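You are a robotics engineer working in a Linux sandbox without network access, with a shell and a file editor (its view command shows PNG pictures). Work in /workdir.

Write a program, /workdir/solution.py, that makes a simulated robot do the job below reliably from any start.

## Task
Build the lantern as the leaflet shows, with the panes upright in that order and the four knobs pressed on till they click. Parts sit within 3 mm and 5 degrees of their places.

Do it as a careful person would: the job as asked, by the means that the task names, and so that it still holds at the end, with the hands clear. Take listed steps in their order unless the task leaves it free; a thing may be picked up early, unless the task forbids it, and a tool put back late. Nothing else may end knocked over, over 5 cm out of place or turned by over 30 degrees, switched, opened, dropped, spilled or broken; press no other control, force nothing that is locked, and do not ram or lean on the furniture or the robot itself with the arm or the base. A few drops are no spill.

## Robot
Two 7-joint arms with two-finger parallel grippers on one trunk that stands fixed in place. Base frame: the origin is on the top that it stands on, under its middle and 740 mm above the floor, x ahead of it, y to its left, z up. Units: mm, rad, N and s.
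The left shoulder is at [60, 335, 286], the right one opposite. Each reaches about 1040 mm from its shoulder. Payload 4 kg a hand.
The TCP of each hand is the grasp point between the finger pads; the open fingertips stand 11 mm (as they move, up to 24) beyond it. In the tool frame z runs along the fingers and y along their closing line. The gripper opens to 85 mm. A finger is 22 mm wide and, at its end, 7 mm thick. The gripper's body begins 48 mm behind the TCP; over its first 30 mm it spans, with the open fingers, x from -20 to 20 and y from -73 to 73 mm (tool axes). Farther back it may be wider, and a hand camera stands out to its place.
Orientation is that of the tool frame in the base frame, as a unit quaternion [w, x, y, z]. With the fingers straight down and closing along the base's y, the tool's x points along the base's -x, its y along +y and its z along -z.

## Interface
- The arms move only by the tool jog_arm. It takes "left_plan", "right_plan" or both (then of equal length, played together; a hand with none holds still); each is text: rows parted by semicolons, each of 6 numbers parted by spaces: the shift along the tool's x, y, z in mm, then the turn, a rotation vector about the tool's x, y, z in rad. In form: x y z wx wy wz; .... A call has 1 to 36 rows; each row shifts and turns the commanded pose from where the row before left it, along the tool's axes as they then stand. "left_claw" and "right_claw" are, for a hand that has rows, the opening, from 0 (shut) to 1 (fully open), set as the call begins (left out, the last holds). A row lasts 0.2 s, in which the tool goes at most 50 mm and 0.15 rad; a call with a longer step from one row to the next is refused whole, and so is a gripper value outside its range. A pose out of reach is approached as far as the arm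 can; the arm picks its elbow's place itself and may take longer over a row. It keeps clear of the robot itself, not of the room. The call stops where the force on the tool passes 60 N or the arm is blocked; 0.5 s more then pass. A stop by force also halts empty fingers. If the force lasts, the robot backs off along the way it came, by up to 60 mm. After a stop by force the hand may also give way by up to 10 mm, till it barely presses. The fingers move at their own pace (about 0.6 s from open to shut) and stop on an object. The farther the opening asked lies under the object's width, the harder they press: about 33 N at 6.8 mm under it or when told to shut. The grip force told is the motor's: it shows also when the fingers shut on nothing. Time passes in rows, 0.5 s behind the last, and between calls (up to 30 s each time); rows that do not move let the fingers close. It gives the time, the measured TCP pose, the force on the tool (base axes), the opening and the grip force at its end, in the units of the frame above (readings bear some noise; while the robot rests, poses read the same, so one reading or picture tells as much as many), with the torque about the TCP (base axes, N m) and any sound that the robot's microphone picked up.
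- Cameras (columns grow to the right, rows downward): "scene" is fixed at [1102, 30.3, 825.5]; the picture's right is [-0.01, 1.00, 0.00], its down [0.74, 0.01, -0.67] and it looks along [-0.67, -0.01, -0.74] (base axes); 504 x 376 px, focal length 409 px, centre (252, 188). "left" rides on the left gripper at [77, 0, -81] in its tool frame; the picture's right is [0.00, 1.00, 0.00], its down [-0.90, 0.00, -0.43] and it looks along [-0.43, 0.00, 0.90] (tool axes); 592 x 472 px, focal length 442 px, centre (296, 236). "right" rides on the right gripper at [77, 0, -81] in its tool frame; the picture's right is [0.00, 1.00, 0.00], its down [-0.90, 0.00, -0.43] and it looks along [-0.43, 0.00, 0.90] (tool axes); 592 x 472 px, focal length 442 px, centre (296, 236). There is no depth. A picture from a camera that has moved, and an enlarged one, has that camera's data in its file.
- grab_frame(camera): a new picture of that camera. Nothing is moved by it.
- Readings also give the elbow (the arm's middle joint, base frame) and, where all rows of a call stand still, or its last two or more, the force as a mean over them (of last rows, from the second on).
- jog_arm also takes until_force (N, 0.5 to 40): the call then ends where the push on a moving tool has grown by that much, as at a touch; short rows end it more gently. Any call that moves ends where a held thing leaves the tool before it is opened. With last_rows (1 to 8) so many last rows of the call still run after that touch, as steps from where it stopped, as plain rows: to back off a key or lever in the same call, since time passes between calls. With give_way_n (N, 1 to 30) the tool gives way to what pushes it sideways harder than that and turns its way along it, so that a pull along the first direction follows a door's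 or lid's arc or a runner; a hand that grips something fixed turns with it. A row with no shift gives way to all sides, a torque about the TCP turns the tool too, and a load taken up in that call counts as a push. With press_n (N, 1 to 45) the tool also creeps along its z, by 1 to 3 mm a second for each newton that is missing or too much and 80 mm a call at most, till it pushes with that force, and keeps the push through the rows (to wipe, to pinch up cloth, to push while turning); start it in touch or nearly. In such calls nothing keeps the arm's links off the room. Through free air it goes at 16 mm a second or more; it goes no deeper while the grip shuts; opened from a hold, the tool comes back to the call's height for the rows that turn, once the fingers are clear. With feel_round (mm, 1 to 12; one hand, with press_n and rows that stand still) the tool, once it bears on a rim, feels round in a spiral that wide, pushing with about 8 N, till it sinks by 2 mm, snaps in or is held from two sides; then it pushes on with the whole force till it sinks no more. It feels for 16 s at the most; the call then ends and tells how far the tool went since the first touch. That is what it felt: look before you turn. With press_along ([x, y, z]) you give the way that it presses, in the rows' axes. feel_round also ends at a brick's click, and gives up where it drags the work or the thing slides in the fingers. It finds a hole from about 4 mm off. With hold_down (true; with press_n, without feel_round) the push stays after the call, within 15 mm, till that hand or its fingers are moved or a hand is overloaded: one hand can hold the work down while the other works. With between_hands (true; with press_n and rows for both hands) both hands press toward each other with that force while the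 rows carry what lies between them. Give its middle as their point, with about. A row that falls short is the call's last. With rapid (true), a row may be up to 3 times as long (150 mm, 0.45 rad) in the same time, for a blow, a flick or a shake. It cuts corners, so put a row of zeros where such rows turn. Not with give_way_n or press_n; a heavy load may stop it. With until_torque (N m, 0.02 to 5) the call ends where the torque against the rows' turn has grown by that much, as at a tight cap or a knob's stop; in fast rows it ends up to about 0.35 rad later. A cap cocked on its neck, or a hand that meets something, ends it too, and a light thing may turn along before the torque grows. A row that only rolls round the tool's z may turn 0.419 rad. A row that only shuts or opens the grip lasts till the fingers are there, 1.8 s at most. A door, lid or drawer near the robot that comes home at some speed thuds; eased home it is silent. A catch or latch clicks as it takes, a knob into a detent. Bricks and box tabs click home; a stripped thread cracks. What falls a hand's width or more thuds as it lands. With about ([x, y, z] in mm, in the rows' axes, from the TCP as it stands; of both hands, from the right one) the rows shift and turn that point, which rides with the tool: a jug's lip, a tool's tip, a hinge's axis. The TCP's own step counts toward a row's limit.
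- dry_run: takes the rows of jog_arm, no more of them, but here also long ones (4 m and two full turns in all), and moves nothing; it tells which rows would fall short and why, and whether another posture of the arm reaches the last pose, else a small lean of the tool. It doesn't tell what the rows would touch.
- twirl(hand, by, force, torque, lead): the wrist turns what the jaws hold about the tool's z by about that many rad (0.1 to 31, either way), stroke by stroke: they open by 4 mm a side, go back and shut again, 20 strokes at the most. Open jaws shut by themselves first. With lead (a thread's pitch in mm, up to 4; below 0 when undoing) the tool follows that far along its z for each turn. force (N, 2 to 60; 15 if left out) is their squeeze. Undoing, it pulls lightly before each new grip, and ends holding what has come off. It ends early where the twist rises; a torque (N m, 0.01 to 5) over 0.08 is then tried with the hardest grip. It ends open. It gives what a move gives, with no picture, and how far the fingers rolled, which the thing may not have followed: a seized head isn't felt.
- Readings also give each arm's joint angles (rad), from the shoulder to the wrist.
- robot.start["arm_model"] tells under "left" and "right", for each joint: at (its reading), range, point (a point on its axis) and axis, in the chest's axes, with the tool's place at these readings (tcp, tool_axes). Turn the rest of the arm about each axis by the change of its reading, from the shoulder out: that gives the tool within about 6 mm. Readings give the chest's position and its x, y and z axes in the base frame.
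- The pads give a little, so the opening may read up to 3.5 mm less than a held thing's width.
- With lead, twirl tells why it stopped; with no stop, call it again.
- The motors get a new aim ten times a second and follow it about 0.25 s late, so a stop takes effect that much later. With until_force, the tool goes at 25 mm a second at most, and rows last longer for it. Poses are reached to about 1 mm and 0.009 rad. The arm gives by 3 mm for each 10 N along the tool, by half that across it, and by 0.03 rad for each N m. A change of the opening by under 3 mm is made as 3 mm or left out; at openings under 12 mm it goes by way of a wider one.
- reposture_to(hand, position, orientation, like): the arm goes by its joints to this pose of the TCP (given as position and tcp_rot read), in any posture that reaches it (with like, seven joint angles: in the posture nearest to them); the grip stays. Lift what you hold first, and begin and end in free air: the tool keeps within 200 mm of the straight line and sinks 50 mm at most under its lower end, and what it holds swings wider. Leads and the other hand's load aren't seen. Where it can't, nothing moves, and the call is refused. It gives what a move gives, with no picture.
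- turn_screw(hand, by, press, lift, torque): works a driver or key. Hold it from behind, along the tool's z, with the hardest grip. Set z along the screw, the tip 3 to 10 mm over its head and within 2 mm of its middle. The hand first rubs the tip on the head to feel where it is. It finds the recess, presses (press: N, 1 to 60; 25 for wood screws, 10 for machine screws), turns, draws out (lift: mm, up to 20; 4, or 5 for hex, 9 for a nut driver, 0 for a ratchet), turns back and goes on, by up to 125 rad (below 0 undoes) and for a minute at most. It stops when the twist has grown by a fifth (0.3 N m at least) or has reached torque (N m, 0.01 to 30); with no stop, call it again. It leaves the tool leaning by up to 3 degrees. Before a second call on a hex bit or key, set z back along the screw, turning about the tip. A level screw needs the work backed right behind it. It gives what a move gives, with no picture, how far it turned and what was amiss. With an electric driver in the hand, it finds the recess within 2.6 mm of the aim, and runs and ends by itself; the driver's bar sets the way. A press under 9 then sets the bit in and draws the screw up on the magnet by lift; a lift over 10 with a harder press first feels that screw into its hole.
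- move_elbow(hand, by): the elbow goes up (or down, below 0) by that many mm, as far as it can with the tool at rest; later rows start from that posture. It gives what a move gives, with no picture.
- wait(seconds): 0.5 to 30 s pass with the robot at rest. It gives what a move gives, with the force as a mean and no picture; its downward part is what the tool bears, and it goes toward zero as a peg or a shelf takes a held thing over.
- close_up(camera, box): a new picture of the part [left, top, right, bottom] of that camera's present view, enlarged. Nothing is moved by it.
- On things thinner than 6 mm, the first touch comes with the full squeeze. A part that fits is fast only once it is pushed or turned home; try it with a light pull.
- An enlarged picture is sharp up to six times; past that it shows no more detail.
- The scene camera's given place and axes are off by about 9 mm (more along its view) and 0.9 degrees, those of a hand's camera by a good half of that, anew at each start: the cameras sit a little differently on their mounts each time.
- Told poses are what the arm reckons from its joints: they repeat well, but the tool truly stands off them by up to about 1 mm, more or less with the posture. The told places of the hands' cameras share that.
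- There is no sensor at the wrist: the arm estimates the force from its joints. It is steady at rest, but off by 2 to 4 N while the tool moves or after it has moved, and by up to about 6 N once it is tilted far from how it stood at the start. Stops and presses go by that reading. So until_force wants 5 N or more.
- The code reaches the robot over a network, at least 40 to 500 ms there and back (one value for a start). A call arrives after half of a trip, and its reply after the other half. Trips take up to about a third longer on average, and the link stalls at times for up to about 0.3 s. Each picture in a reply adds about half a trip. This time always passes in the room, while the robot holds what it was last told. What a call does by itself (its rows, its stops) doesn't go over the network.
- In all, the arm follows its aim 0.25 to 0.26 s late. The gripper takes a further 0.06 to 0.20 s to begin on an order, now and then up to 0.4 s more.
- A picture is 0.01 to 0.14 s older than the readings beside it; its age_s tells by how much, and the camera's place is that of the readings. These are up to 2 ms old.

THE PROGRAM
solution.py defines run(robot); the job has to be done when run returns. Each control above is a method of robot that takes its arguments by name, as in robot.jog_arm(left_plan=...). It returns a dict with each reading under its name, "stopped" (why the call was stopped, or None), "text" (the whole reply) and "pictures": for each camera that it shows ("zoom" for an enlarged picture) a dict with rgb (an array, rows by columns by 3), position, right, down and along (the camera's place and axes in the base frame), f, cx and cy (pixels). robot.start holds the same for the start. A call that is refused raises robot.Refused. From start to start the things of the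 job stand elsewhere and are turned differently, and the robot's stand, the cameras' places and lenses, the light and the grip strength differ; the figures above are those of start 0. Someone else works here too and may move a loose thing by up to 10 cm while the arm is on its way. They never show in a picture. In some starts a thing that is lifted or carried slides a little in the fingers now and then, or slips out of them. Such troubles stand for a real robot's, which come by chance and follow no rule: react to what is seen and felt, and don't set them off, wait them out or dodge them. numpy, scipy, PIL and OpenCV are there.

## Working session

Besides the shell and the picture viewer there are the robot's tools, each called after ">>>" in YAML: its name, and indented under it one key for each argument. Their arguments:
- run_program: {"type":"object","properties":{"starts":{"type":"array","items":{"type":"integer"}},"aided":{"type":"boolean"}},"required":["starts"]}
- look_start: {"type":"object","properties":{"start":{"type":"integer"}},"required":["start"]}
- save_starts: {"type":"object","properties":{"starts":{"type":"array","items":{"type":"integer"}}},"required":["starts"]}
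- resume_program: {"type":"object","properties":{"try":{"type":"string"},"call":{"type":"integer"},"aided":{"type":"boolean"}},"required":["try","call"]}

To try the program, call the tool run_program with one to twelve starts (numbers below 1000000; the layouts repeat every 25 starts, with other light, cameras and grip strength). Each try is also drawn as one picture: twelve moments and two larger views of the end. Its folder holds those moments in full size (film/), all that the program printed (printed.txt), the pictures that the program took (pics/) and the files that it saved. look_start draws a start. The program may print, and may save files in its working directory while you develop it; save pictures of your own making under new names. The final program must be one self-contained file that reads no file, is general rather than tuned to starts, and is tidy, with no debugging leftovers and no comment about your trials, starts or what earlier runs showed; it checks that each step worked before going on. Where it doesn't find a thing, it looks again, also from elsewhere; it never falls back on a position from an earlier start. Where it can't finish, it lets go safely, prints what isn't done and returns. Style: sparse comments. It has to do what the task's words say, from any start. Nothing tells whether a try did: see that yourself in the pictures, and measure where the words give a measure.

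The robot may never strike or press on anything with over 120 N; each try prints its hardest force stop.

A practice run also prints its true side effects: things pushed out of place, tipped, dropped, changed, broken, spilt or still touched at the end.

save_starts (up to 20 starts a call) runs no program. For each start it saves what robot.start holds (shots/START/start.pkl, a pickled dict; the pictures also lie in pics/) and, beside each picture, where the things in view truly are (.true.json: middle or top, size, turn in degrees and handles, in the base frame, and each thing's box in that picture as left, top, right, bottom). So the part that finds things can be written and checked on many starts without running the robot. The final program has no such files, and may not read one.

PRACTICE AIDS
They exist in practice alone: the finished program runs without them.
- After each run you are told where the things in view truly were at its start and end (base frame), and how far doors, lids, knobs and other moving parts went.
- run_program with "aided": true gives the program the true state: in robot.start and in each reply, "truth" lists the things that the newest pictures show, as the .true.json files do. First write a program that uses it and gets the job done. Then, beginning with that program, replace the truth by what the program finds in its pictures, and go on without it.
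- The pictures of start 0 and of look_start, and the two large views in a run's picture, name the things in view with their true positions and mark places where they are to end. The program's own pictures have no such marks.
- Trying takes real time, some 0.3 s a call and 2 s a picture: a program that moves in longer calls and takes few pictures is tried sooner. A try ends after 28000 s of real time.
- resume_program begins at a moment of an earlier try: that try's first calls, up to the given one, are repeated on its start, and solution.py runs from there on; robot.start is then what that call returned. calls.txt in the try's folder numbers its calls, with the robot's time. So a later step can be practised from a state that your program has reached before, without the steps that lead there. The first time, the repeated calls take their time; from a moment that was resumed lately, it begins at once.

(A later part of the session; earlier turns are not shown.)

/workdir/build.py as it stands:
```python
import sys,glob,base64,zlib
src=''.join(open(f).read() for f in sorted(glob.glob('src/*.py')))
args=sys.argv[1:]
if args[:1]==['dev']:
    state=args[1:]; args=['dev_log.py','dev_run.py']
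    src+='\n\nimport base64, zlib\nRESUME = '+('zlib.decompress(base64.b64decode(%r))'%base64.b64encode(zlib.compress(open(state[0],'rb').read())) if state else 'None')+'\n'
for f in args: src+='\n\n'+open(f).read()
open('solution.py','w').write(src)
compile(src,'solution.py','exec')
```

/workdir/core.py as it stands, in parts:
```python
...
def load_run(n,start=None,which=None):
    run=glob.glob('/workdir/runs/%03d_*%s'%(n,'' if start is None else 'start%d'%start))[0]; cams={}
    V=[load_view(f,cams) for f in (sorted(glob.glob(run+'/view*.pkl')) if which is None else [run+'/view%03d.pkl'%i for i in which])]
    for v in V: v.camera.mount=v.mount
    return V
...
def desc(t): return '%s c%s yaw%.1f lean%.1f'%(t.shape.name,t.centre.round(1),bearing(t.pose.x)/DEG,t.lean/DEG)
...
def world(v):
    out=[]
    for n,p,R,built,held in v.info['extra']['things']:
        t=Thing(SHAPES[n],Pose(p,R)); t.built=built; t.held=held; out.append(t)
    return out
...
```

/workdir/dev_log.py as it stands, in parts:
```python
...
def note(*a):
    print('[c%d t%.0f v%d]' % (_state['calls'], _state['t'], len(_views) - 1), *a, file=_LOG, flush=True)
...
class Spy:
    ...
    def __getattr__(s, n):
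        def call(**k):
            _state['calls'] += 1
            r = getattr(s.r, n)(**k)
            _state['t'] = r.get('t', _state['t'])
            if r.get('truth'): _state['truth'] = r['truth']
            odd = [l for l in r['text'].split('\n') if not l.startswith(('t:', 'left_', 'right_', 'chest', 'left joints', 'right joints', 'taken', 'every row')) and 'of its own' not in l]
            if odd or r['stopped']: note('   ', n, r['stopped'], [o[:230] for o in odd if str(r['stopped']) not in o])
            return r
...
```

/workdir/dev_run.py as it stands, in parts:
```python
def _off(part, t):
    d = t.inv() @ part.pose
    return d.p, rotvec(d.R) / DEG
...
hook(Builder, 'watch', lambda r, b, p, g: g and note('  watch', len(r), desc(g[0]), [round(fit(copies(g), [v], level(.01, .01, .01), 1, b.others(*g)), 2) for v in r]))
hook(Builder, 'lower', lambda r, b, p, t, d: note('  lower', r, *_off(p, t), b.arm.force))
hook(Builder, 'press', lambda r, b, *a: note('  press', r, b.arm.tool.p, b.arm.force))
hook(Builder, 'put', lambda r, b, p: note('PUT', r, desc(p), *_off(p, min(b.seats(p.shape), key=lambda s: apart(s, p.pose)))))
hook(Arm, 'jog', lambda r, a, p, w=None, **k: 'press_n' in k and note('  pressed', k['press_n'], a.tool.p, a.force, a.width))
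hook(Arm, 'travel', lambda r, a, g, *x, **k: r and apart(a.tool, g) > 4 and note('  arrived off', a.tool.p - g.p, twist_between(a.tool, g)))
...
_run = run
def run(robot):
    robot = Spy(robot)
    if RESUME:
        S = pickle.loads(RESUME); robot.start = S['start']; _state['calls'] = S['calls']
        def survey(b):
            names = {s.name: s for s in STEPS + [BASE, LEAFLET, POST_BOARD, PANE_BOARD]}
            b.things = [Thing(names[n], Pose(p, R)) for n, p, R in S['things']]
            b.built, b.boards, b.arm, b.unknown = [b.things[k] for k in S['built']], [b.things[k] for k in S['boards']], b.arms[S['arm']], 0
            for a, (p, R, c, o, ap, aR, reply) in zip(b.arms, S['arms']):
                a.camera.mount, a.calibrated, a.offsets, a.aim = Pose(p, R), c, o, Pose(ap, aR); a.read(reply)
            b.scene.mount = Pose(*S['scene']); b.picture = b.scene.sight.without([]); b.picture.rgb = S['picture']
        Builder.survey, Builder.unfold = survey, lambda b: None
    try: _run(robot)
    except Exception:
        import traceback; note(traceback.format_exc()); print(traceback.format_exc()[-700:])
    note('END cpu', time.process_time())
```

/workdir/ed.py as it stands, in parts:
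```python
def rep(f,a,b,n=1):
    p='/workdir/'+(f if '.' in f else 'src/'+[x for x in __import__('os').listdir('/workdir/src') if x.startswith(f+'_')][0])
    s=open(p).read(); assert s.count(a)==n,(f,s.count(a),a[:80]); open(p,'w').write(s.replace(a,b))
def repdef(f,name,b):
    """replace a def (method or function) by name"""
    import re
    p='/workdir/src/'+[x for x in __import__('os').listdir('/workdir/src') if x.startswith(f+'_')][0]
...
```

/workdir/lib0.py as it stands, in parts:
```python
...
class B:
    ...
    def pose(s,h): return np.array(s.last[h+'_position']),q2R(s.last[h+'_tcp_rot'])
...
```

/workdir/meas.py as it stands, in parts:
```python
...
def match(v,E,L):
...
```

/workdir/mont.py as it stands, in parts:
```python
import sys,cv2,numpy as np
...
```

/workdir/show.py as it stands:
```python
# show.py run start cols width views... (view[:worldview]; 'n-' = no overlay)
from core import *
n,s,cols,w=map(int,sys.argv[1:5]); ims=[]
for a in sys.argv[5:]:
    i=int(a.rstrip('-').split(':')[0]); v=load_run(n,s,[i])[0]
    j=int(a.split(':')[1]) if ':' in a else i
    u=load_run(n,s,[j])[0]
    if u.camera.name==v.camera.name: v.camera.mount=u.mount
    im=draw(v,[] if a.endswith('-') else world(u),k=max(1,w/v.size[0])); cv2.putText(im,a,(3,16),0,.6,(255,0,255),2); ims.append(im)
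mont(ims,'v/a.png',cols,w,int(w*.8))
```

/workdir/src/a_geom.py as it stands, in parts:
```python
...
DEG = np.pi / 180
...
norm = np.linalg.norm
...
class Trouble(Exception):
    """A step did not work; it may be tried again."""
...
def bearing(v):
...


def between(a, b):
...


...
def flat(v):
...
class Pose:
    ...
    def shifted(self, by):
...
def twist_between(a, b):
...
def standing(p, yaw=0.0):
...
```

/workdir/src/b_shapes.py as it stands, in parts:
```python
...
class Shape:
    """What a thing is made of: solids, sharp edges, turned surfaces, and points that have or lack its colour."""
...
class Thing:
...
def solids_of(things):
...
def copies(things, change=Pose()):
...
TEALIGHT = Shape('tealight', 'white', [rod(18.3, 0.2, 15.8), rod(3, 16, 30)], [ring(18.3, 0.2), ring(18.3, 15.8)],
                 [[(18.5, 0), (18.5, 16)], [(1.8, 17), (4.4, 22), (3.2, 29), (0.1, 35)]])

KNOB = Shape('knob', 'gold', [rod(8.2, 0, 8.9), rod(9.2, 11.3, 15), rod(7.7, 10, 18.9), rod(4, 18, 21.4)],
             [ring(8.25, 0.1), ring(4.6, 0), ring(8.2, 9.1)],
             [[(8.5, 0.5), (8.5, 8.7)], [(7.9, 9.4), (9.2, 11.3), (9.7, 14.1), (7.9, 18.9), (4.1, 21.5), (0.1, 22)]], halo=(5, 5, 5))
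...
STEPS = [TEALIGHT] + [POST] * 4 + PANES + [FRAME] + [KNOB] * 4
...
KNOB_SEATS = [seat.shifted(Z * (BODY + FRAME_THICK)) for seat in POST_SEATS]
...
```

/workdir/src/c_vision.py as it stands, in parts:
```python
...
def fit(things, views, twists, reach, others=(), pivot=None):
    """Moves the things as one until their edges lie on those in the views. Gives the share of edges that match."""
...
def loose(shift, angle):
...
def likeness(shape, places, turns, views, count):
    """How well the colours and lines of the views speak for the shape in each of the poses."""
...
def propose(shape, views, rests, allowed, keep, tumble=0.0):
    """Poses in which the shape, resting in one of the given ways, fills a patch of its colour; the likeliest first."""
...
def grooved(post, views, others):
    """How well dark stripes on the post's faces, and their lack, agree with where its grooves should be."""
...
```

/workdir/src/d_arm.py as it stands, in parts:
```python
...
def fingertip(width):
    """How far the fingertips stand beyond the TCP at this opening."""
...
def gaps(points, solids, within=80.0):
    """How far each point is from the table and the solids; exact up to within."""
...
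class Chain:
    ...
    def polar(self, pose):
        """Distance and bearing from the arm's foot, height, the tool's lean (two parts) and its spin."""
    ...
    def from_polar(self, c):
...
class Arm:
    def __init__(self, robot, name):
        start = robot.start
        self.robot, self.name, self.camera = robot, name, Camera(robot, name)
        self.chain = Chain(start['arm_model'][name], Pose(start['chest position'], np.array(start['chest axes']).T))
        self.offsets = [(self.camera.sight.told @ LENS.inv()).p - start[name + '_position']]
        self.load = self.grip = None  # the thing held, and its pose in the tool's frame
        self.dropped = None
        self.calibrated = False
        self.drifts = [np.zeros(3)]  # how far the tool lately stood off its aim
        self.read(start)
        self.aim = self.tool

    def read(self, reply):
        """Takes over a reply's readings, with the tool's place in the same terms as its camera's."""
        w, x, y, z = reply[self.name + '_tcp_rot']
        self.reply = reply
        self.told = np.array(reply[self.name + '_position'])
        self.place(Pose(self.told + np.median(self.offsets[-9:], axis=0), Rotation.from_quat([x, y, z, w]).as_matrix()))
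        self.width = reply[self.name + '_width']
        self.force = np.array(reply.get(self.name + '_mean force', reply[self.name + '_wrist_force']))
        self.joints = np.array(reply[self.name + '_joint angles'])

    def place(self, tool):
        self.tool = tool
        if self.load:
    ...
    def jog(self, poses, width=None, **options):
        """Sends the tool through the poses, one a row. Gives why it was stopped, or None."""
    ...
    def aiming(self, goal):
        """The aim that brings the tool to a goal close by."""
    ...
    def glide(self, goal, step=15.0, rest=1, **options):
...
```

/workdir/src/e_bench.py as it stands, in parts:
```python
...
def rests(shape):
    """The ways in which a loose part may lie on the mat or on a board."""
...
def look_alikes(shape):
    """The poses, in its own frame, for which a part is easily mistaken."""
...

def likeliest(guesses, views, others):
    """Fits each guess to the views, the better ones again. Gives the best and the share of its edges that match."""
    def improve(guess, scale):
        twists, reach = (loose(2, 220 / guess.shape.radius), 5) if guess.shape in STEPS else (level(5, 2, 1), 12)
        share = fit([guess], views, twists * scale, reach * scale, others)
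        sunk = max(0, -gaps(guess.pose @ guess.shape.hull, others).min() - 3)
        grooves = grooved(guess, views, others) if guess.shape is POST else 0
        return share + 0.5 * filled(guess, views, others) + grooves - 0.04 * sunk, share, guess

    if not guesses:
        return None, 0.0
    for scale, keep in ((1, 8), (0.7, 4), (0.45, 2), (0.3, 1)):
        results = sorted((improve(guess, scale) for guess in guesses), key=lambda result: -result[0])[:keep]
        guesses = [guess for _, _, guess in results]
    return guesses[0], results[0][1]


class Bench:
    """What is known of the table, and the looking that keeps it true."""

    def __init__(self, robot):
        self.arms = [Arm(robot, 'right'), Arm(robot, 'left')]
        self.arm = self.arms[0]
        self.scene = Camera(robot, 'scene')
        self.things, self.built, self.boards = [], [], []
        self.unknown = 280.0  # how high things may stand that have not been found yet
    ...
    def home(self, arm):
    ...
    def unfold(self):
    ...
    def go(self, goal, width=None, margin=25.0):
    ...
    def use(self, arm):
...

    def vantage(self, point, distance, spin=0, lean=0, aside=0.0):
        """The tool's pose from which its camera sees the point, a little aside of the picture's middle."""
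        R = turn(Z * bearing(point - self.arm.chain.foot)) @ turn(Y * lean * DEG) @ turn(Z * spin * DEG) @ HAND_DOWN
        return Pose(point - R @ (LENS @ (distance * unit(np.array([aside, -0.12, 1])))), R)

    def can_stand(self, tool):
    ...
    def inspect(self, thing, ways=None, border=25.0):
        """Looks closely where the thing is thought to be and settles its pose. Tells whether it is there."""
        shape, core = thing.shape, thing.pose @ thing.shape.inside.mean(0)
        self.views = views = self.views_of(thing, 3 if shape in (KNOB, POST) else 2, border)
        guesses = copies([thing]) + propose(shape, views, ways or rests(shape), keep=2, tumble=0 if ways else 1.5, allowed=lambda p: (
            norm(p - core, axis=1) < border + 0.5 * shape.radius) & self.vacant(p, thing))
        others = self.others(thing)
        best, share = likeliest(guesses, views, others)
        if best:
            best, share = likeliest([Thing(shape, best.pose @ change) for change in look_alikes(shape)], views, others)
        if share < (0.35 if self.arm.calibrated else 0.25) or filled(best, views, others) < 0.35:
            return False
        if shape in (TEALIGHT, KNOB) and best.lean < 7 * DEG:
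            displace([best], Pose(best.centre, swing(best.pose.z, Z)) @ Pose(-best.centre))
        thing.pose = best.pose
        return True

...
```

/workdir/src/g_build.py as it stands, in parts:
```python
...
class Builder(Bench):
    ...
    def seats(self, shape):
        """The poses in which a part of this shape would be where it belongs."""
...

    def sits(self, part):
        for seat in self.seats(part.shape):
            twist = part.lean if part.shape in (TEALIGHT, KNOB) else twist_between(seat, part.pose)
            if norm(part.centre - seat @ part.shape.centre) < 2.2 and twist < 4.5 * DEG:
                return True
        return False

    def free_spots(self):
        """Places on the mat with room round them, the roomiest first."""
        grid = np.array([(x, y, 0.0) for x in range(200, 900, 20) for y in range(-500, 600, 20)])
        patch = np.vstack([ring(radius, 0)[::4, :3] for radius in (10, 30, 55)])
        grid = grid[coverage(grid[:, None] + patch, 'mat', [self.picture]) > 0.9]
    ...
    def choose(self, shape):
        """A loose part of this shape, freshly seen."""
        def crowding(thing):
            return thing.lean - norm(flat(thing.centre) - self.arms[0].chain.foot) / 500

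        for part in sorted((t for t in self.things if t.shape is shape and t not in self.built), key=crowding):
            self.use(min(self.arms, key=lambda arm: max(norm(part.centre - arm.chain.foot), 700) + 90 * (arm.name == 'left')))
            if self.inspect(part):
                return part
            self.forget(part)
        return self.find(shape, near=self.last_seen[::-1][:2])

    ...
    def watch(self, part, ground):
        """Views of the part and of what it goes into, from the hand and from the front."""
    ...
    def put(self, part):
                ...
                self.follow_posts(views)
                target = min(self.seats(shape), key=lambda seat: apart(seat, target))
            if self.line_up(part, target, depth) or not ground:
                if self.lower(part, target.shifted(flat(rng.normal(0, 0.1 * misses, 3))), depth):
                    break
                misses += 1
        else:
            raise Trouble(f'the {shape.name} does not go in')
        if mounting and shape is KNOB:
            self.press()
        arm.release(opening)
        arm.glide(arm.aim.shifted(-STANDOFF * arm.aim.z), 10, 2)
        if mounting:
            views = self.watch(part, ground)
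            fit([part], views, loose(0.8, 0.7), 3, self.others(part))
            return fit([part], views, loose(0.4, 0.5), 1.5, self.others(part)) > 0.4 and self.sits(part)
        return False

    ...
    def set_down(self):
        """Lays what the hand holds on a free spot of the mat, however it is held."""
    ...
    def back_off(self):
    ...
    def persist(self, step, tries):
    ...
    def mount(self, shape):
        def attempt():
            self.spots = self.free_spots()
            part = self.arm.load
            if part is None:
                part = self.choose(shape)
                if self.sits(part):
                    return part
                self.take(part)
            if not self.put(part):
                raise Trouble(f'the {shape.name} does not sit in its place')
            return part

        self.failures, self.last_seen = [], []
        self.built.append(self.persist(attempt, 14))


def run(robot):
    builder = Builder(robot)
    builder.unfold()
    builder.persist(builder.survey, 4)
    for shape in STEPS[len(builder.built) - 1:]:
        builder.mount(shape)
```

```bash
cd /workdir; grep -v '^  File\|^    \|likeliest\|sightings\|STATE' runs/015_start4/log.txt | cut -c1-230 | head -75
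```

```text
[c381 t711 v2] inspect True knob c[ 265.4 -341.9   16.2] yaw-96.0 lean173.7/-17
[c381 t711 v2] plan 25.55 right tilt 135 [13.66 -3.66 -1.14] 33.4 [207.79  -0.12  28.65   0.73   0.13  -1.25] cpu 25
[c385 t745 v3] TROUBLE the knob is no longer where it was seen
[c394 t758 v6] inspect True knob c[ 224.4 -307.7   26.8] yaw-31.9 lean0.0/170
[c394 t758 v6] plan 0.87 right tilt 15 [ 3.29  3.29 30.39] 33.4 [170.49   0.14  46.46  -0.02   0.26   0.09] cpu 29
[c402 t775 v7] took knob c[ 224.  -307.9   56.5] yaw-32.0 lean0.3/113 width 19.2
[c406 t780 v9]   watch 2 base c[ 460.6 -155.3    9.5] yaw84.6 lean0.0/0 [0.76, 0.78]
[c406 t780 v9]   gauge 2 0.79 [ 1.02 -0.25 -0.76] [-0.17  2.16  0.06]
[c406 t780 v9]   off [ 0.57  1.   35.38] [ 1.53 -1.5  -0.2 ] drift [0. 0. 0.] 1
[c409 t784 v11]   watch 2 base c[ 460.6 -155.3    9.5] yaw84.5 lean0.0/0 [0.75, 0.78]
[c409 t784 v11]   gauge 2 0.81 [ 1.17 -0.36 -0.93] [-0.16  2.23  0.06]
[c409 t784 v11]   off [ 0.3   0.36 12.81] [ 0.3  -0.3  -0.21] drift [0. 0. 0.] 1
[c410 t790 v11]     jog_arm stopped in row 18 (right hand): the force on the tool changed by as much as was asked; the commanded pose now lies on the row's line, as far along as the tool got []
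[c410 t790 v11]   lower True [0.24 0.58 2.22] [ 0.1  -0.32 -0.16] [-0.7 -0.8  0.6]
[c411 t792 v11]   pressed 12 [ 511.02 -116.19  161.69] [ 0.31 -0.95 10.8 ] 19.2
[c412 t794 v11]     jog_arm None ['heard: snap']
[c412 t794 v11]   pressed 22 [ 511.22 -115.99  160.59] [ 0.51 -1.09 20.09] 19.2
[c413 t796 v11]   pressed 33 [ 511.42 -116.19  155.99] [ 1.   -0.45 28.68] 18.9
[c414 t798 v11]   pressed 45 [ 511.82 -116.09  155.39] [ 0.76 -1.35 43.68] 18.9
[c414 t798 v11]   press False [ 511.82 -116.09  155.39] [ 0.76 -1.35 43.68]
[c418 t802 v13]   watch 2 base c[ 460.6 -155.1   10.1] yaw84.5 lean0.0/0 [0.71, 0.72]
[c418 t802 v13] PUT False knob c[ 508.8 -116.5  135.7] yaw-20.6 lean1.6/-173 [ 1.69  1.94 -5.83] [ 0.77 -1.45 -0.09]
[c418 t802 v13] TROUBLE the knob does not sit in its place
[c428 t815 v16] inspect True knob c[ 507.1 -118.   141.2] yaw-20.6 lean0.0/-157
[c437 t828 v19] inspect True knob c[ 226.4 -181.6   26.8] yaw8.5 lean0.0/-156
[c437 t828 v19] plan 0.87 right tilt 15 [ 4.03  2.33 30.39] 33.4 [227.55   0.73  46.49   0.01   0.26  -0.06] cpu 37
[c445 t845 v20] took knob c[ 226.  -182.    57.1] yaw8.8 lean0.2/113 width 18.9
[c449 t849 v22]   watch 2 base c[ 460.4 -154.6   10. ] yaw84.9 lean0.0/0 [0.61, 0.69]
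[c449 t849 v22]   gauge 2 0.78 [-0.16 -0.27 -0.45] [0.05 0.24 0.01]
[c449 t849 v22]   off [ 0.13  0.05 49.83] [-0.03 -0.06 -0.52] drift [0. 0. 0.] 1
[c452 t853 v24]   watch 2 base c[ 460.2 -154.7   10.3] yaw84.9 lean0.0/0 [0.61, 0.7]
[c452 t853 v24]   gauge 2 0.79 [ 0.07 -0.27 -0.72] [0.03 0.55 0.02]
[c452 t853 v24]   off [ 0.71  0.17 12.58] [ 0.12 -0.35 -0.51] drift [ 0.16  0.03 -0.71] 2
[c453 t859 v24]     jog_arm stopped in row 17 (right hand): the force on the tool changed by as much as was asked; the commanded pose now lies on the row's line, as far along as the tool got []
[c453 t859 v24]   lower True [0.83 0.1  1.79] [ 0.1  -0.36 -0.42] [-0.2 -1.9  1.3]
[c454 t861 v24]   pressed 12 [ 418.37 -190.11  161.67] [-0.13 -1.69 10.87] 18.9
[c455 t863 v24]   pressed 22 [ 418.97 -190.31  160.97] [-0.65 -1.76 20.53] 18.9
[c456 t865 v24]     jog_arm None ['heard: snap']
[c456 t865 v24]   pressed 33 [ 418.87 -190.21  155.67] [-0.78 -1.59 29.72] 18.9
[c457 t867 v24]   pressed 45 [ 418.77 -190.11  155.57] [-2.32 -2.76 44.51] 18.9
[c457 t867 v24]   press False [ 418.77 -190.11  155.57] [-2.32 -2.76 44.51]
[c458 t869 v24]     jog_arm None ['heard: pop']
[c459 t871 v24]     jog_arm None ['heard: snap']
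[c461 t871 v26]   watch 2 base c[ 460.2 -154.5    9.9] yaw84.6 lean0.0/0 [0.58, 0.73]
[c461 t871 v26] PUT False knob c[ 414.1 -192.4  136.8] yaw-5.6 lean1.3/-163 [ 0.61 -0.63 -3.67] [ 0.51 -1.21 -0.16]
[c461 t871 v26] TROUBLE the knob does not sit in its place
[c470 t882 v29] inspect True knob c[ 414.5 -192.3  140.9] yaw-5.6 lean0.0/15
[c479 t896 v32] inspect True knob c[ 173.4 -173.8   26.9] yaw129.2 lean0.0/-63
[c479 t896 v32] plan 0.87 right tilt 15 [ 1.21 -4.5  30.39] 33.4 [197.71   0.94  46.61  -0.     0.26   0.  ] cpu 45
[c487 t917 v33] took knob c[ 173.2 -173.1   56.9] yaw129.3 lean0.2/-67 width 19.2
[c491 t921 v35]   watch 2 base c[ 460.2 -154.5   10. ] yaw84.6 lean0.0/0 [0.7, 0.75]
[c491 t921 v35]   gauge 2 0.73 [ 0.33 -0.28  1.43] [ 0.09 -1.77 -0.01]
[c491 t921 v35]   off [-0.66  0.96 48.4 ] [ 1.68  0.13 -0.14] drift [0. 0. 0.] 1
[c494 t925 v37]   watch 2 base c[ 460.5 -154.4    9.9] yaw84.7 lean0.0/0 [0.65, 0.74]
[c494 t925 v37]   gauge 2 0.8 [ 0.64 -0.44 -0.23] [-0.12  1.75  0.06]
[c494 t925 v37]   off [ 0.74 -1.97 14.26] [-3.57 -0.52 -0.22] drift [0. 0. 0.] 1
[c497 t928 v39]   watch 2 base c[ 460.3 -154.4    9.7] yaw84.7 lean0.0/0 [0.67, 0.73]
[c497 t928 v39]   gauge 2 0.81 [ 0.63 -0.42 -0.2 ] [-0.23  1.8   0.09]
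[c497 t928 v39]   off [ 0.12 -0.59 13.68] [-0.12 -0.2  -0.24] drift [0. 0. 0.] 1
[c498 t934 v39]     jog_arm stopped in row 18 (right hand): the force on the tool changed by as much as was asked; the commanded pose now lies on the row's line, as far along as the tool got []
[c498 t934 v39]   lower True [ 0.01 -1.09  2.14] [-0.14 -0.11 -0.26] [-0.2 -1.4  1.9]
[c499 t936 v39]   pressed 12 [ 427.91 -107.22  162.15] [ 1.08 -1.73 10.54] 19.2
[c500 t938 v39]     jog_arm None ['heard: snap']
[c500 t938 v39]   pressed 22 [ 428.01 -106.42  161.15] [ 1.3  -2.56 20.28] 19.2
[c501 t940 v39]   pressed 33 [ 427.91 -106.82  155.95] [ 0.58 -1.96 29.37] 19.2
[c502 t942 v39]   pressed 45 [ 427.91 -106.52  155.75] [-1.   -1.82 44.22] 19.2
[c502 t942 v39]   press False [ 427.91 -106.52  155.75] [-1.   -1.82 44.22]
[c506 t947 v41]   watch 2 base c[ 460.4 -154.6    9.9] yaw84.6 lean0.0/0 [0.73, 0.74]
[c506 t947 v41] PUT False knob c[ 423.8 -108.2  135.4] yaw99.2 lean0.7/174 [ 0.26 -0.51 -5.85] [-0.65  0.17 -0.4 ]
[c506 t947 v41] TROUBLE the knob does not sit in its place
[c516 t960 v44] inspect True knob c[ 423.5 -108.6  141.2] yaw99.3 lean0.0/-160
[c525 t974 v47] inspect True knob c[ 265.3 -341.9   11.3] yaw-41.4 lean0.0/62
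[c525 t974 v47] plan 5.94 left tilt 15 [ 1.01 -1.01 28.91] 33.4 [703.89  -1.27  29.48  -0.06  -0.25  -0.23] cpu 57
[c545 t1021 v53]   calibrate [0.34 0.17 0.28 0.49 0.52 0.32] [-0.15 -2.7  -8.87] [ 0.41  0.03 -0.51] base c[ 460.1 -155.2    9.7] yaw84.4 lean0.0/0
[c545 t1021 v53]   calibrate [0.34 0.17 0.28 0.49 0.51 0.32] [-0.16 -2.69 -8.86] [ 0.41  0.04 -0.51] base c[ 460.1 -155.2    9.7] yaw84.4 lean0.0/0
```

```bash
cd /workdir; grep -v '^  File\|^    \|likeliest\|sightings\|STATE\|watch\|as much as' runs/015_start4/log.txt | cut -c1-170 | sed -n '62,135p'; grep -c . runs/015_start4/log.txt; python3 show.py 15 4 3 400 0:3 1:3 2:3 0- 1- 2-
```

```text
[c545 t1021 v53]   calibrate [0.34 0.17 0.28 0.49 0.51 0.32] [-0.16 -2.69 -8.86] [ 0.41  0.04 -0.51] base c[ 460.1 -155.2    9.7] yaw84.4 lean0.0/0
[c553 t1038 v54] took knob c[ 265.  -342.3   40.9] yaw-41.2 lean0.3/-170 width 19.2
[c557 t1043 v56]   gauge 2 0.76 [-0.11  0.21  0.29] [-0.22  2.45 -0.09]
[c557 t1043 v56]   off [ 0.13 -0.05 49.98] [-1.7  -1.62 -0.17] drift [0. 0. 0.] 1
[c560 t1048 v58]   gauge 2 0.74 [-0.14  0.24  0.3 ] [-0.33  2.58 -0.13]
[c560 t1048 v58]   off [ 0.37 -0.5  13.  ] [-0.5  -0.13 -0.1 ] drift [0. 0. 0.] 1
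[c561 t1054 v58]   lower True [ 0.93 -0.57  1.92] [-0.68 -0.36 -0.  ] [-0.7  1.4  5.9]
[c562 t1056 v58]   pressed 12 [ 500.49 -204.6   161.19] [-1.1   1.98 10.24] 19.2
[c563 t1058 v58]   pressed 22 [ 502.59 -207.6   160.89] [-2.34  3.5  18.93] 19.2
[c564 t1059 v58]     jog_arm None ['heard: snap']
[c564 t1059 v58]   pressed 33 [ 504.29 -209.4   155.99] [-2.31  3.54 28.05] 19.2
[c565 t1062 v58]     jog_arm stopped in row 6 (left hand): the arm was blocked (hand on something outside); the commanded pose is now the measured one ['stops so far: 1']
[c565 t1062 v58]   pressed 45 [ 506.89 -212.5   156.29] [-2.79  2.79 40.54] 19.2
[c565 t1062 v58]   press False [ 506.89 -212.5   156.29] [-2.79  2.79 40.54]
[c566 t1064 v58]     jog_arm None ['stops so far: 1']
[c567 t1066 v58]     jog_arm None ['stops so far: 1']
[c569 t1066 v60] PUT False knob c[ 505.3 -211.4  137.7] yaw-5.5 lean2.4/121 [ 8.47 -9.15 -2.94] [-1.97 -1.46  0.87]
[c569 t1066 v60] TROUBLE the knob does not sit in its place
[c571 t1076 v60]     jog_arm None ['stops so far: 1']
[c571 t1076 v60]   arrived off [-2.81  0.79 -5.11] 0.007017966865779535
[c573 t1080 v60]     jog_arm None ['stops so far: 1']
[c576 t1084 v61]     jog_arm None ['stops so far: 1']
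[c579 t1087 v62]     jog_arm None ['stops so far: 1']
[c580 t1087 v63] inspect False knob c[ 505.3 -211.4  137.7] yaw-5.5 lean2.4/121
[c582 t1093 v63]     jog_arm None ['stops so far: 1']
[c585 t1097 v64]     jog_arm None ['stops so far: 1']
[c588 t1104 v65]     jog_arm None ['stops so far: 1']
[c591 t1108 v66]     jog_arm None ['stops so far: 1']
[c594 t1111 v67]     jog_arm None ['stops so far: 1']
[c595 t1111 v68] inspect False knob c[ 669.4 -182.3    9.7] yaw-169.0 lean90.0/101
[c597 t1116 v68]     jog_arm None ['stops so far: 1']
[c600 t1119 v69]     jog_arm None ['stops so far: 1']
[c603 t1125 v70]     jog_arm None ['stops so far: 1']
[c604 t1125 v71] inspect False knob c[ 653.8 -195.2   25.7] yaw98.4 lean90.0/8
[c607 t1133 v72]     jog_arm None ['stops so far: 1']
[c610 t1137 v73]     jog_arm None ['stops so far: 1']
[c613 t1141 v74]     jog_arm None ['stops so far: 1']
[c614 t1141 v75] inspect False knob c[ 482.6 -453.1    9.7] yaw-28.3 lean90.0/-118
[c616 t1147 v75]     jog_arm None ['stops so far: 1']
[c619 t1150 v76]     jog_arm None ['stops so far: 1']
[c622 t1154 v77]     jog_arm None ['stops so far: 1']
[c623 t1154 v78] inspect False knob c[ 519.3 -465.1    9.7] yaw-21.0 lean90.0/-111
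[c625 t1162 v78]     jog_arm None ['stops so far: 1']
[c628 t1167 v79]     jog_arm None ['stops so far: 1']
[c631 t1171 v80]     jog_arm None ['stops so far: 1']
[c634 t1177 v81]     jog_arm None ['stops so far: 1']
[c635 t1177 v82] inspect False knob c[ 370.  -132.8    9.7] yaw96.1 lean90.0/6
[c637 t1182 v82]     jog_arm None ['stops so far: 1']
[c640 t1186 v83]     jog_arm None ['stops so far: 1']
[c643 t1192 v84]     jog_arm None ['stops so far: 1']
[c644 t1192 v85] inspect False knob c[ 349.3 -132.5    9.7] yaw-81.7 lean90.0/-172
[c646 t1201 v85]     jog_arm None ['stops so far: 1']
[c649 t1207 v86]     jog_arm None ['stops so far: 1']
[c652 t1210 v87]     jog_arm None ['stops so far: 1']
[c653 t1210 v88]   no way to [467.22  -0.52 114.3   -0.04   0.35   0.99]
[c653 t1210 v88]   no way to [429.28  -0.57 129.37  -0.06   0.34  -2.96]
[c655 t1216 v88]     jog_arm None ['stops so far: 1']
[c656 t1216 v89] inspect False knob c[ 404.2 -473.8   18.7] yaw113.2 lean90.0/23
[c658 t1222 v89]     jog_arm None ['stops so far: 1']
[c661 t1225 v90]     jog_arm None ['stops so far: 1']
[c664 t1230 v91]     jog_arm None ['stops so far: 1']
[c665 t1230 v92] inspect False knob c[ 384.9 -480.    25.7] yaw-66.0 lean90.0/-156
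[c667 t1243 v92]     jog_arm None ['stops so far: 1']
[c668 t1244 v92]     jog_arm None ['stops so far: 1']
[c671 t1250 v93]     jog_arm None ['stops so far: 1']
[c674 t1254 v94]     jog_arm None ['stops so far: 1']
[c677 t1258 v95]     jog_arm None ['stops so far: 1']
[c678 t1258 v96] inspect False knob c[608.3 -40.9  13.3] yaw10.1 lean45.0/-80
[c680 t1265 v96]     jog_arm None ['stops so far: 1']
[c683 t1269 v97]     jog_arm None ['stops so far: 1']
[c686 t1273 v98]     jog_arm None ['stops so far: 1']
[c687 t1273 v99] inspect False knob c[582.4 -37.4  22.3] yaw13.7 lean45.0/-76
[c689 t1280 v99]     jog_arm None ['stops so far: 1']
[c692 t1285 v100]     jog_arm None ['stops so far: 1']
852
```

View /workdir/v/a.png

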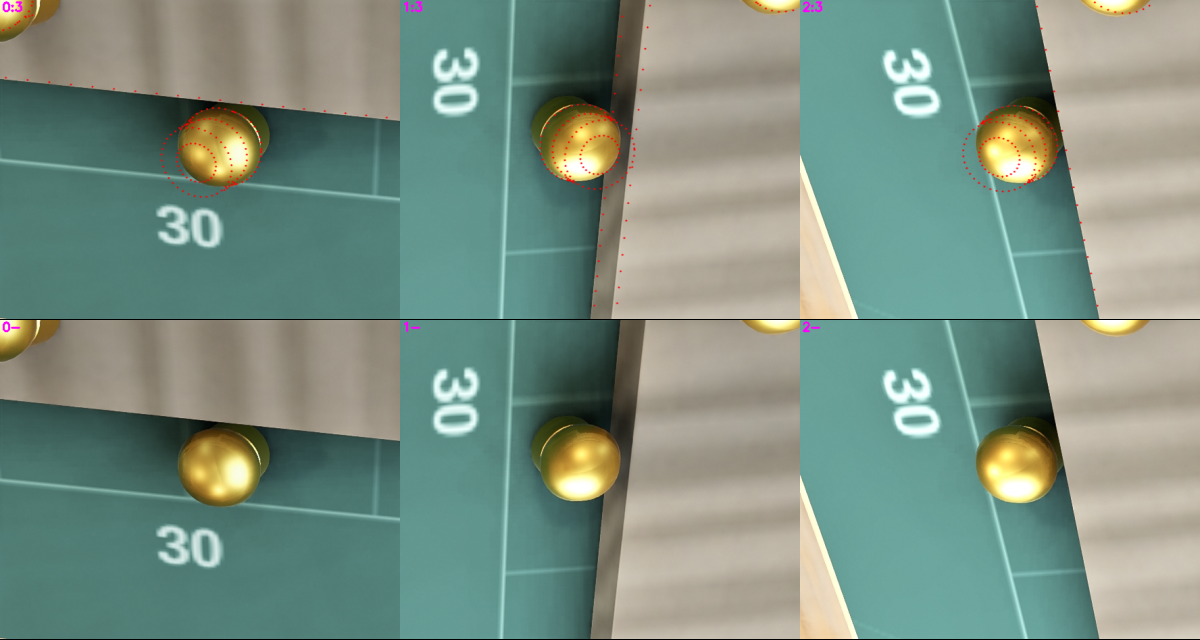

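```bash
cd /workdir; head -3 runs/015_start4/log.txt | cut -c1-150; sed -n '150,$p' runs/015_start4/log.txt | grep -v '^  File\|^    \|likeliest\|sightings\|STATE\|watch\|stops so far: .\x27\]$\|inspect False\|no way' | cut -c1-200 | head -30;  sed -n '150,$p' runs/015_start4/log.txt | grep -B1 'inspect True' | grep likel | cut -c1-150 | head -8; grep 'stopped in' runs/015_start4/log.txt | cut -c1-150 | tail -5; grep -c 'no way' runs/015_start4/log.txt
```

```text
[c381 t711 v2]   likeliest 3 knob c[ 265.4 -342.1   19.9] yaw-96.4 lean8.7/143 0.45 0.75
[c381 t711 v2]   likeliest 26 knob c[ 265.4 -341.9   16.2] yaw-96.0 lean173.7/-17 0.48 0.73
[c381 t711 v2] inspect True knob c[ 265.4 -341.9   16.2] yaw-96.0 lean173.7/-17
[c625 t1162 v78]     jog_arm None ['stops so far: 1']
[c628 t1167 v79]     jog_arm None ['stops so far: 1']
[c631 t1171 v80]     jog_arm None ['stops so far: 1']
[c634 t1177 v81]     jog_arm None ['stops so far: 1']
[c637 t1182 v82]     jog_arm None ['stops so far: 1']
[c640 t1186 v83]     jog_arm None ['stops so far: 1']
[c643 t1192 v84]     jog_arm None ['stops so far: 1']
[c646 t1201 v85]     jog_arm None ['stops so far: 1']
[c649 t1207 v86]     jog_arm None ['stops so far: 1']
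[c652 t1210 v87]     jog_arm None ['stops so far: 1']
[c655 t1216 v88]     jog_arm None ['stops so far: 1']
[c658 t1222 v89]     jog_arm None ['stops so far: 1']
[c661 t1225 v90]     jog_arm None ['stops so far: 1']
[c664 t1230 v91]     jog_arm None ['stops so far: 1']
[c667 t1243 v92]     jog_arm None ['stops so far: 1']
[c668 t1244 v92]     jog_arm None ['stops so far: 1']
[c671 t1250 v93]     jog_arm None ['stops so far: 1']
[c674 t1254 v94]     jog_arm None ['stops so far: 1']
[c677 t1258 v95]     jog_arm None ['stops so far: 1']
[c680 t1265 v96]     jog_arm None ['stops so far: 1']
[c683 t1269 v97]     jog_arm None ['stops so far: 1']
[c686 t1273 v98]     jog_arm None ['stops so far: 1']
[c689 t1280 v99]     jog_arm None ['stops so far: 1']
[c692 t1285 v100]     jog_arm None ['stops so far: 1']
[c695 t1288 v101]     jog_arm None ['stops so far: 1']
[c698 t1300 v102]     jog_arm None ['stops so far: 1']
[c699 t1303 v102]     jog_arm None ['stops so far: 1']
[c700 t1303 v103] inspect True knob c[571.3  -8.1  24. ] yaw-148.3 lean68.7/125
[c700 t1303 v103] TROUBLE the knob lies where no hand can take it
[c702 t1333 v103]     jog_arm None ['stops so far: 1']
[c700 t1303 v103]   likeliest 26 knob c[571.3  -8.1  24. ] yaw-148.3 lean68.7/125 0.45 0.47
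[c814 t1528 v141]   likeliest 26 knob c[565.5 -26.1  26.2] yaw-128.1 lean59.4/131 0.41 0.39
[c927 t1761 v179]   likeliest 26 knob c[616.6 -20.    7.2] yaw9.1 lean73.3/-80 0.4 0.45
[c1039 t1958 v217]   likeliest 26 knob c[564.7 -26.4  25.6] yaw43.2 lean64.7/-54 0.37 0.36
[c1048 t1981 v220]   likeliest 26 knob c[565.9 -24.1  28.5] yaw-179.1 lean104.2/101 0.41 0.36
[c1169 t2217 v259]   likeliest 26 knob c[617.5 -14.1   7.3] yaw-34.7 lean80.2/-128 0.37 0.5
[c1226 t2338 v278]   likeliest 26 knob c[690.  -23.9  31.5] yaw-34.4 lean20.2/89 0.37 0.39
[c1286 t2446 v298]   likeliest 26 knob c[674.2   4.4  29.6] yaw173.0 lean74.3/-94 0.47 0.88
[c410 t790 v11]     jog_arm stopped in row 18 (right hand): the force on the tool changed by as much as was asked; the commanded pose now lies on the 
[c453 t859 v24]     jog_arm stopped in row 17 (right hand): the force on the tool changed by as much as was asked; the commanded pose now lies on the 
[c498 t934 v39]     jog_arm stopped in row 18 (right hand): the force on the tool changed by as much as was asked; the commanded pose now lies on the 
[c565 t1062 v58]     jog_arm stopped in row 6 (left hand): the arm was blocked (hand on something outside); the commanded pose is now the measured one
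[c1054 t2022 v221]     jog_arm stopped in row 7 (right hand): the force on the tool changed by as much as was asked; the commanded pose now lies on th
14grep: warning: stray \ before x
```

```bash
cd /workdir
cat > t.py <<'E'
from core import *
V=load_run(15,4,[0,1,2]); W=world(V[2])
k=min((t for t in W if t.shape is KNOB),key=lambda t:norm(t.centre-(265,-342,11))); print([desc(t) for t in W if t.shape is KNOB])
others=solids_of([t for t in W if t is not k])
for v in V: d=v.pose.p-(265,-342,11); print(between(d,Z)/DEG,bearing(d)/DEG,norm(d))
true=Thing(KNOB,Pose((265.4,-341.9,0))); print(fit([true],V,loose(1,3),3,others),desc(true))
print('like',likeness(KNOB,true.pose.p[None],true.pose.R[None],V,120))
core=k.pose@KNOB.inside.mean(0)
for i in range(4):
    g=propose(KNOB,V,rests(KNOB),lambda p:norm(p-core,axis=1)<25+.5*KNOB.radius,2,1.5)
    print([(desc(t),likeness(KNOB,t.pose.p[None],t.pose.R[None],V,120)) for t in g])
    b,s=likeliest(g,V,others); print('  ',desc(b),s)
    b,s=likeliest([Thing(KNOB,b.pose@c) for c in look_alikes(KNOB)],V,others); print('  ',desc(b),s)
E
python3 t.py
```

```text
['knob c[ 265.8 -341.5   26.7] yaw-148.1 lean0.0', 'knob c[ 223.8 -306.    26.7] yaw-16.2 lean0.0', 'knob c[ 226.1 -178.3   27.3] yaw-154.8 lean140.0', 'knob c[ 171.6 -170.9   27.3] yaw-140.8 lean140.0']
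25.554169129845626 46.81664859697093 211.5351930295407
25.465794222111004 -134.3763180358718 209.3854022845151
25.436548639753042 127.7812631184647 210.77407735543733
0.7823138236999512 knob c[ 265.4 -342.1   11. ] yaw-0.0 lean1.7
like [0.8]
[('knob c[ 264.8 -340.8   19.9] yaw12.0 lean16.0', array([0.92], dtype=float32)), ('knob c[ 281.5 -352.1    9.5] yaw52.2 lean91.4', array([0.19], dtype=float32))]
   knob c[ 264.  -339.8   17.4] yaw12.8 lean24.4 0.4414018392562866
   knob c[ 265.1 -340.8   11.6] yaw15.9 lean33.8 0.6334390044212341
[('knob c[ 265.6 -343.3    7.9] yaw11.1 lean72.3', array([0.93], dtype=float32)), ('knob c[ 262.1 -345.2   25.2] yaw140.8 lean149.3', array([0.49], dtype=float32))]
   knob c[ 267.2 -343.6    7.2] yaw11.9 lean72.1 0.4421873688697815
   knob c[ 265.4 -342.1   11. ] yaw46.0 lean2.1 0.7800942063331604
[('knob c[ 265.  -339.2   19. ] yaw-4.8 lean25.5', array([0.91], dtype=float32)), ('knob c[ 276.  -350.2    9.8] yaw66.1 lean62.1', array([0.14], dtype=float32))]
   knob c[ 264.  -339.8   17.4] yaw-3.8 lean24.5 0.43247243762016296
   knob c[ 265.9 -341.4   11. ] yaw-2.9 lean14.4 0.7352719306945801
[('knob c[ 266.9 -342.5   10.4] yaw-18.7 lean72.8', array([0.93], dtype=float32)), ('knob c[ 262.  -345.3   26.7] yaw98.9 lean142.1', array([0.47], dtype=float32))]
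   knob c[ 266.6 -342.4   11. ] yaw-18.4 lean72.2 0.4235045313835144
   knob c[ 265.3 -342.1   11. ] yaw-44.4 lean2.7 0.7763911485671997
```

```bash
cd /workdir; cat > t.py <<'E'
from ed import *
rep('e','''def likeliest(''','''def headroom(thing, others):
    """How far the thing floats over what could bear it, or below 0 how far it is sunk in; a tenon doesn't count."""
    hull = thing.shape.hull
    return gaps(thing.pose @ hull[hull[:, 2] >= 0], others).min()


def likeliest(''')
rep('e','''        sunk = max(0, -gaps(guess.pose @ guess.shape.hull, others).min() - 3)
''','''        unborne = np.clip(abs(headroom(guess, others)) - 3, 0, 8)
''')
rep('e','0.04 * sunk','0.03 * unborne')
rep('e','''        if best:
            best, share = likeliest([Thing(shape, best.pose @ change) for change in look_alikes(shape)], views, others)
        if share < (0.35 if self.arm.calibrated else 0.25) or''','''        if share < (0.25 if not self.arm.calibrated else 0.52 if shape is KNOB else 0.4) or''')
rep('e','''        best, share = likeliest(guesses, views, others)
        if share < (0.25''','''        best, share = identify(guesses, views, others)
        if share < (0.25''')
rep('e','''class Bench:''','''def identify(guesses, views, others):
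    """As likeliest, but it also tries the poses that look like the best one."""
    best, share = likeliest(guesses, views, others)
    for _ in range(3):
        rivals = [Thing(best.shape, best.pose @ change) for change in look_alikes(best.shape)]
        for rival in rivals * (best.shape in (KNOB, TEALIGHT)):
            rival.pose = rival.pose.shifted(-Z * np.clip(headroom(rival, others), -10, 10))
        before = share
        best, share = likeliest([best] + rivals, views, others)
        if 0.6 < share < before + 0.04:
            break
    return best, share


class Bench:''')
E
python3 t.py; cat > tk.py <<'E'
from core import *
import re,time
def cases(n,s,name='knob'):
    run=glob.glob('runs/%03d_*start%d'%(n,s))[0]
    for l in open(run+'/log.txt'):
        m=re.match(r'\[c\d+ t\d+ v(\d+)\] inspect (\w+) %s c\[(.*?)\]'%name,l)
        if m: yield int(m[1]),m[2],np.array(m[3].split(),float)
for n,s,lim in ((15,4,8),(14,4,3),(13,24,9)):
  for i,ok,c in list(cases(n,s))[:lim]:
    V=load_run(n,s,[i-2,i-1,i])
    if n==13:
        others=[]
    else:
        W=world(V[2]); k=min((t for t in W if t.shape is KNOB),key=lambda t:norm(t.centre-c)); others=solids_of([t for t in W if t is not k])
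    if c[2]>100 or (n==13 and c[2]>20): continue
    r=[]; t0=time.time()
    for _ in range(4):
        g=propose(KNOB,V,rests(KNOB),lambda p:norm(p-c,axis=1)<25+.5*KNOB.radius,2,1.5)
        b,sh=identify(g,V,others); r.append('%s L%.0f s%.2f'%(b.centre.round(0),b.lean/DEG,sh))
    print(n,i,r,round((time.time()-t0)/4,1))
E
python3 tk.py
```

```text
15 2 ['[ 265. -342.   11.] L2 s0.78', '[ 265. -342.   11.] L2 s0.78', '[ 265. -342.   11.] L3 s0.78', '[ 265. -342.   11.] L2 s0.77'] 5.1
15 6 ['[ 224. -308.   27.] L2 s0.83', '[ 224. -308.   27.] L2 s0.83', '[ 224. -308.   27.] L2 s0.83', '[ 224. -308.   27.] L2 s0.84'] 3.7
15 19 ['[ 226. -182.   27.] L1 s0.85', '[ 226. -182.   27.] L1 s0.85', '[ 226. -182.   27.] L1 s0.85', '[ 226. -182.   27.] L1 s0.85'] 3.5
15 32 ['[ 173. -174.   27.] L2 s0.84', '[ 173. -174.   27.] L2 s0.84', '[ 173. -174.   27.] L2 s0.84', '[ 173. -174.   27.] L2 s0.84'] 4.7
15 47 ['[ 265. -342.   11.] L2 s0.77', '[ 265. -342.   11.] L2 s0.78', '[ 265. -342.   11.] L2 s0.78', '[ 265. -342.   11.] L2 s0.78'] 5.3
14 122 ['[ 266. -342.   12.] L2 s0.81', '[ 266. -342.   12.] L2 s0.81', '[ 266. -342.   12.] L2 s0.81', '[ 266. -342.   12.] L2 s0.81'] 5.5
14 127 ['[ 266. -342.   11.] L3 s0.76', '[ 266. -342.   11.] L3 s0.75', '[ 266. -342.   11.] L3 s0.75', '[ 265. -342.   11.] L2 s0.76'] 4.7
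14 132 ['[ 265. -342.   11.] L2 s0.76', '[ 266. -342.   11.] L2 s0.78', '[ 265. -342.   11.] L2 s0.77', '[ 266. -342.   11.] L3 s0.78'] 4.8
13 17 ['[ 257. -342.   11.] L4 s0.71', '[ 257. -342.   11.] L4 s0.71', '[ 257. -342.   11.] L4 s0.71', '[ 257. -342.   11.] L4 s0.70'] 4.7
13 23 ['[  81. -205.   12.] L151 s0.70', '[  81. -205.   12.] L151 s0.70', '[  81. -205.   12.] L151 s0.70', '[  81. -205.   12.] L151 s0.70'] 3.2
13 26 ['[ 178. -388.    9.] L84 s0.71', '[ 178. -388.    9.] L84 s0.71', '[ 178. -388.    9.] L84 s0.71', '[ 178. -388.    9.] L84 s0.71'] 3.7
```

```bash
cd /workdir; grep -h -o "heard: [a-z ,]*" runs/01[345]*/log.txt | sort | uniq -c; cat > t.py <<'E'
from ed import *
rep('d','''        self.calibrated = False
''','''        self.calibrated = False
        self.clicks = 0  # catches heard to take, less those heard to let go
''')
rep('d','''        self.force = np.array(reply.get(self.name + '_mean force', reply[self.name + '_wrist_force']))
''','')
rep('d','''        self.joints = np.array(reply[self.name + '_joint angles'])
''','''        self.joints = np.array(reply[self.name + '_joint angles'])
        heard = ' '.join(text for text in reply.get('text', '').splitlines() if text.startswith('heard'))
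        self.clicks += heard.count('snap') + heard.count('click') - heard.count('pop')
''')
rep('b','''KNOB = Shape(''','''KNOB_HEIGHT = 22.0
KNOB = Shape(''')
repdef('g','sits','''
    def sits(self, part):
        """Whether the part is in its seat; a knob need not be pressed home yet."""
        for seat in self.seats(part.shape):
            miss = part.centre - seat @ part.shape.centre
            twist = part.lean if part.shape in (TEALIGHT, KNOB) else twist_between(seat, part.pose)
            high, askew = (5.5, 10) if part.shape is KNOB else (2, 4.5)
            if norm(flat(miss)) < 2.2 and -2.5 < miss[2] < high and twist < askew * DEG:
                return True
        return False
''')
rep('g','''            self.use(min(self.arms, key=lambda arm: max(norm(part.centre - arm.chain.foot), 700) + 90 * (arm.name == 'left')))
''','''            self.turn_to(part.centre)
''')
rep('e','''    def vantage(''','''    def turn_to(self, point):
        """Takes the right arm, unless the point is far from it and much nearer to the left one."""
        right, left = (norm(flat(point) - arm.chain.foot) for arm in self.arms)
        self.use(self.arms[int(right > max(left, 700) + 90)])

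    def vantage(''')
rep('g','''        if mounting and shape is KNOB:
            self.press()
''','')
repdef('g','press','''
    def press(self, knob):
        """Presses a knob down its pin with the shut fingertips, till it clicks."""
        self.turn_to(knob.centre)
        arm = self.arm

        def touching(R, gap):
            return Pose(knob.pose @ (Z * KNOB_HEIGHT) - R @ Z * fingertip(0) + Z * gap, R)

        reach, angle = arm.chain.polar(knob.pose)[:2]
        turns = [arm.chain.from_polar([reach, angle, 0, 0, -lean * DEG, 0]).R for lean in (0, 10, 20, 30)]
        R = next((R for R in turns if self.can_stand(touching(R, 30))), turns[-1])
        self.go(touching(R, 30), 0)
        self.watch(knob, self.built)
        if not arm.glide(arm.aiming(touching(R, -7)), 2.5, until_force=7):
            raise Trouble('a knob was not felt on its pin')
        for force in (25, 35, 45):
            arm.jog([arm.aim] * 6, press_n=force, press_along=(-Z @ arm.tool.R).tolist())
            if self.all_clicked():
                break
        arm.glide(arm.aim.shifted(Z * 35), 10, 2)
        knob.pose = standing(flat(knob.pose.p) + Z * (self.built[0].pose @ KNOB_SEATS[0]).p[2])
        trial = copies([knob])
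        share = fit(trial, self.watch(knob, self.built), loose(1, 1), 3, self.others(knob))
        if not self.all_clicked() and (share < 0.5 or trial[0].centre[2] > knob.centre[2] + 1):
            raise Trouble('a knob does not click')

    def all_clicked(self):
        return sum(arm.clicks for arm in self.arms) >= sum(t.shape is KNOB for t in self.built)
''')
rep('g','''        self.built.append(self.persist(attempt, 14))
''','''        self.built.append(self.persist(attempt, 14))

    def build(self):
        for shape in STEPS[len(self.built) - 1:]:
            self.mount(shape)
            for knob in [t for t in self.built[::-1] if t.shape is KNOB]:
                if not self.all_clicked():
                    self.persist(lambda: self.press(knob), 3)

    def leave(self):
        if self.arm.load:
            self.set_down()
            self.back_off()
        self.go(self.home(self.arm))
''')
repdef('g','run','''
def run(robot):
    builder = Builder(robot)
    try:
        builder.unfold()
        builder.persist(builder.survey, 4)
        builder.build()
        print('The lantern is built.')
    except builder.mishaps as mishap:
        left = [shape.name for shape in STEPS[max(len(builder.built) - 1, 0):]]
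        print(f'Not done: {mishap}. Still to be mounted: {", ".join(left) or "nothing"}.')
    try:
        builder.persist(builder.leave, 3)
    except Trouble as trouble:
        print(f'The arm was not parked: {trouble}.')
''')
rep('dev_run.py',"_off(p, t), b.arm.force))","_off(p, t)))")
rep('dev_run.py',"note('  press', r, b.arm.tool.p, b.arm.force)","note('PRESSED', b.all_clicked())")
rep('dev_run.py',"a.tool.p, a.force, a.width","a.tool.p, a.reply[a.name + '_wrist_force'], a.width")
rep('dev_run.py',"Pose(ap, aR); a.read(reply)","Pose(ap, aR); a.read(reply); a.clicks = 0\n            b.arm.clicks = max(0, sum(t.shape is KNOB for t in b.built) - 1)")
rep('dev_log.py',"'taken', 'every row'","'taken', 'every row', 'stops so far'")
rep('dev_log.py',"if odd or r['stopped']: note('   ', n, r['stopped'],","if odd or r['stopped']: note('   ', n, str(r['stopped']).replace('the force on the tool changed by as much as was asked; the commanded pose now lies on the row\\'s line, as far along as the tool got', 'touch'),")
E
python3 t.py; python3 build.py dev
cat > lg.sh <<'E'
#!/bin/bash
# lg.sh run start : main events
grep 'plan\|PUT\|TROUBLE\|PRESSED\|heard\|inspect False\|lower False\|END\|Error\|stopped.*[^h] \[' /workdir/runs/$(printf %03d $1)_start$2/log.txt | cut -c1-${3:-150}
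E
chmod +x lg.sh
```

```text
      1 heard: pop
      5 heard: snap
```

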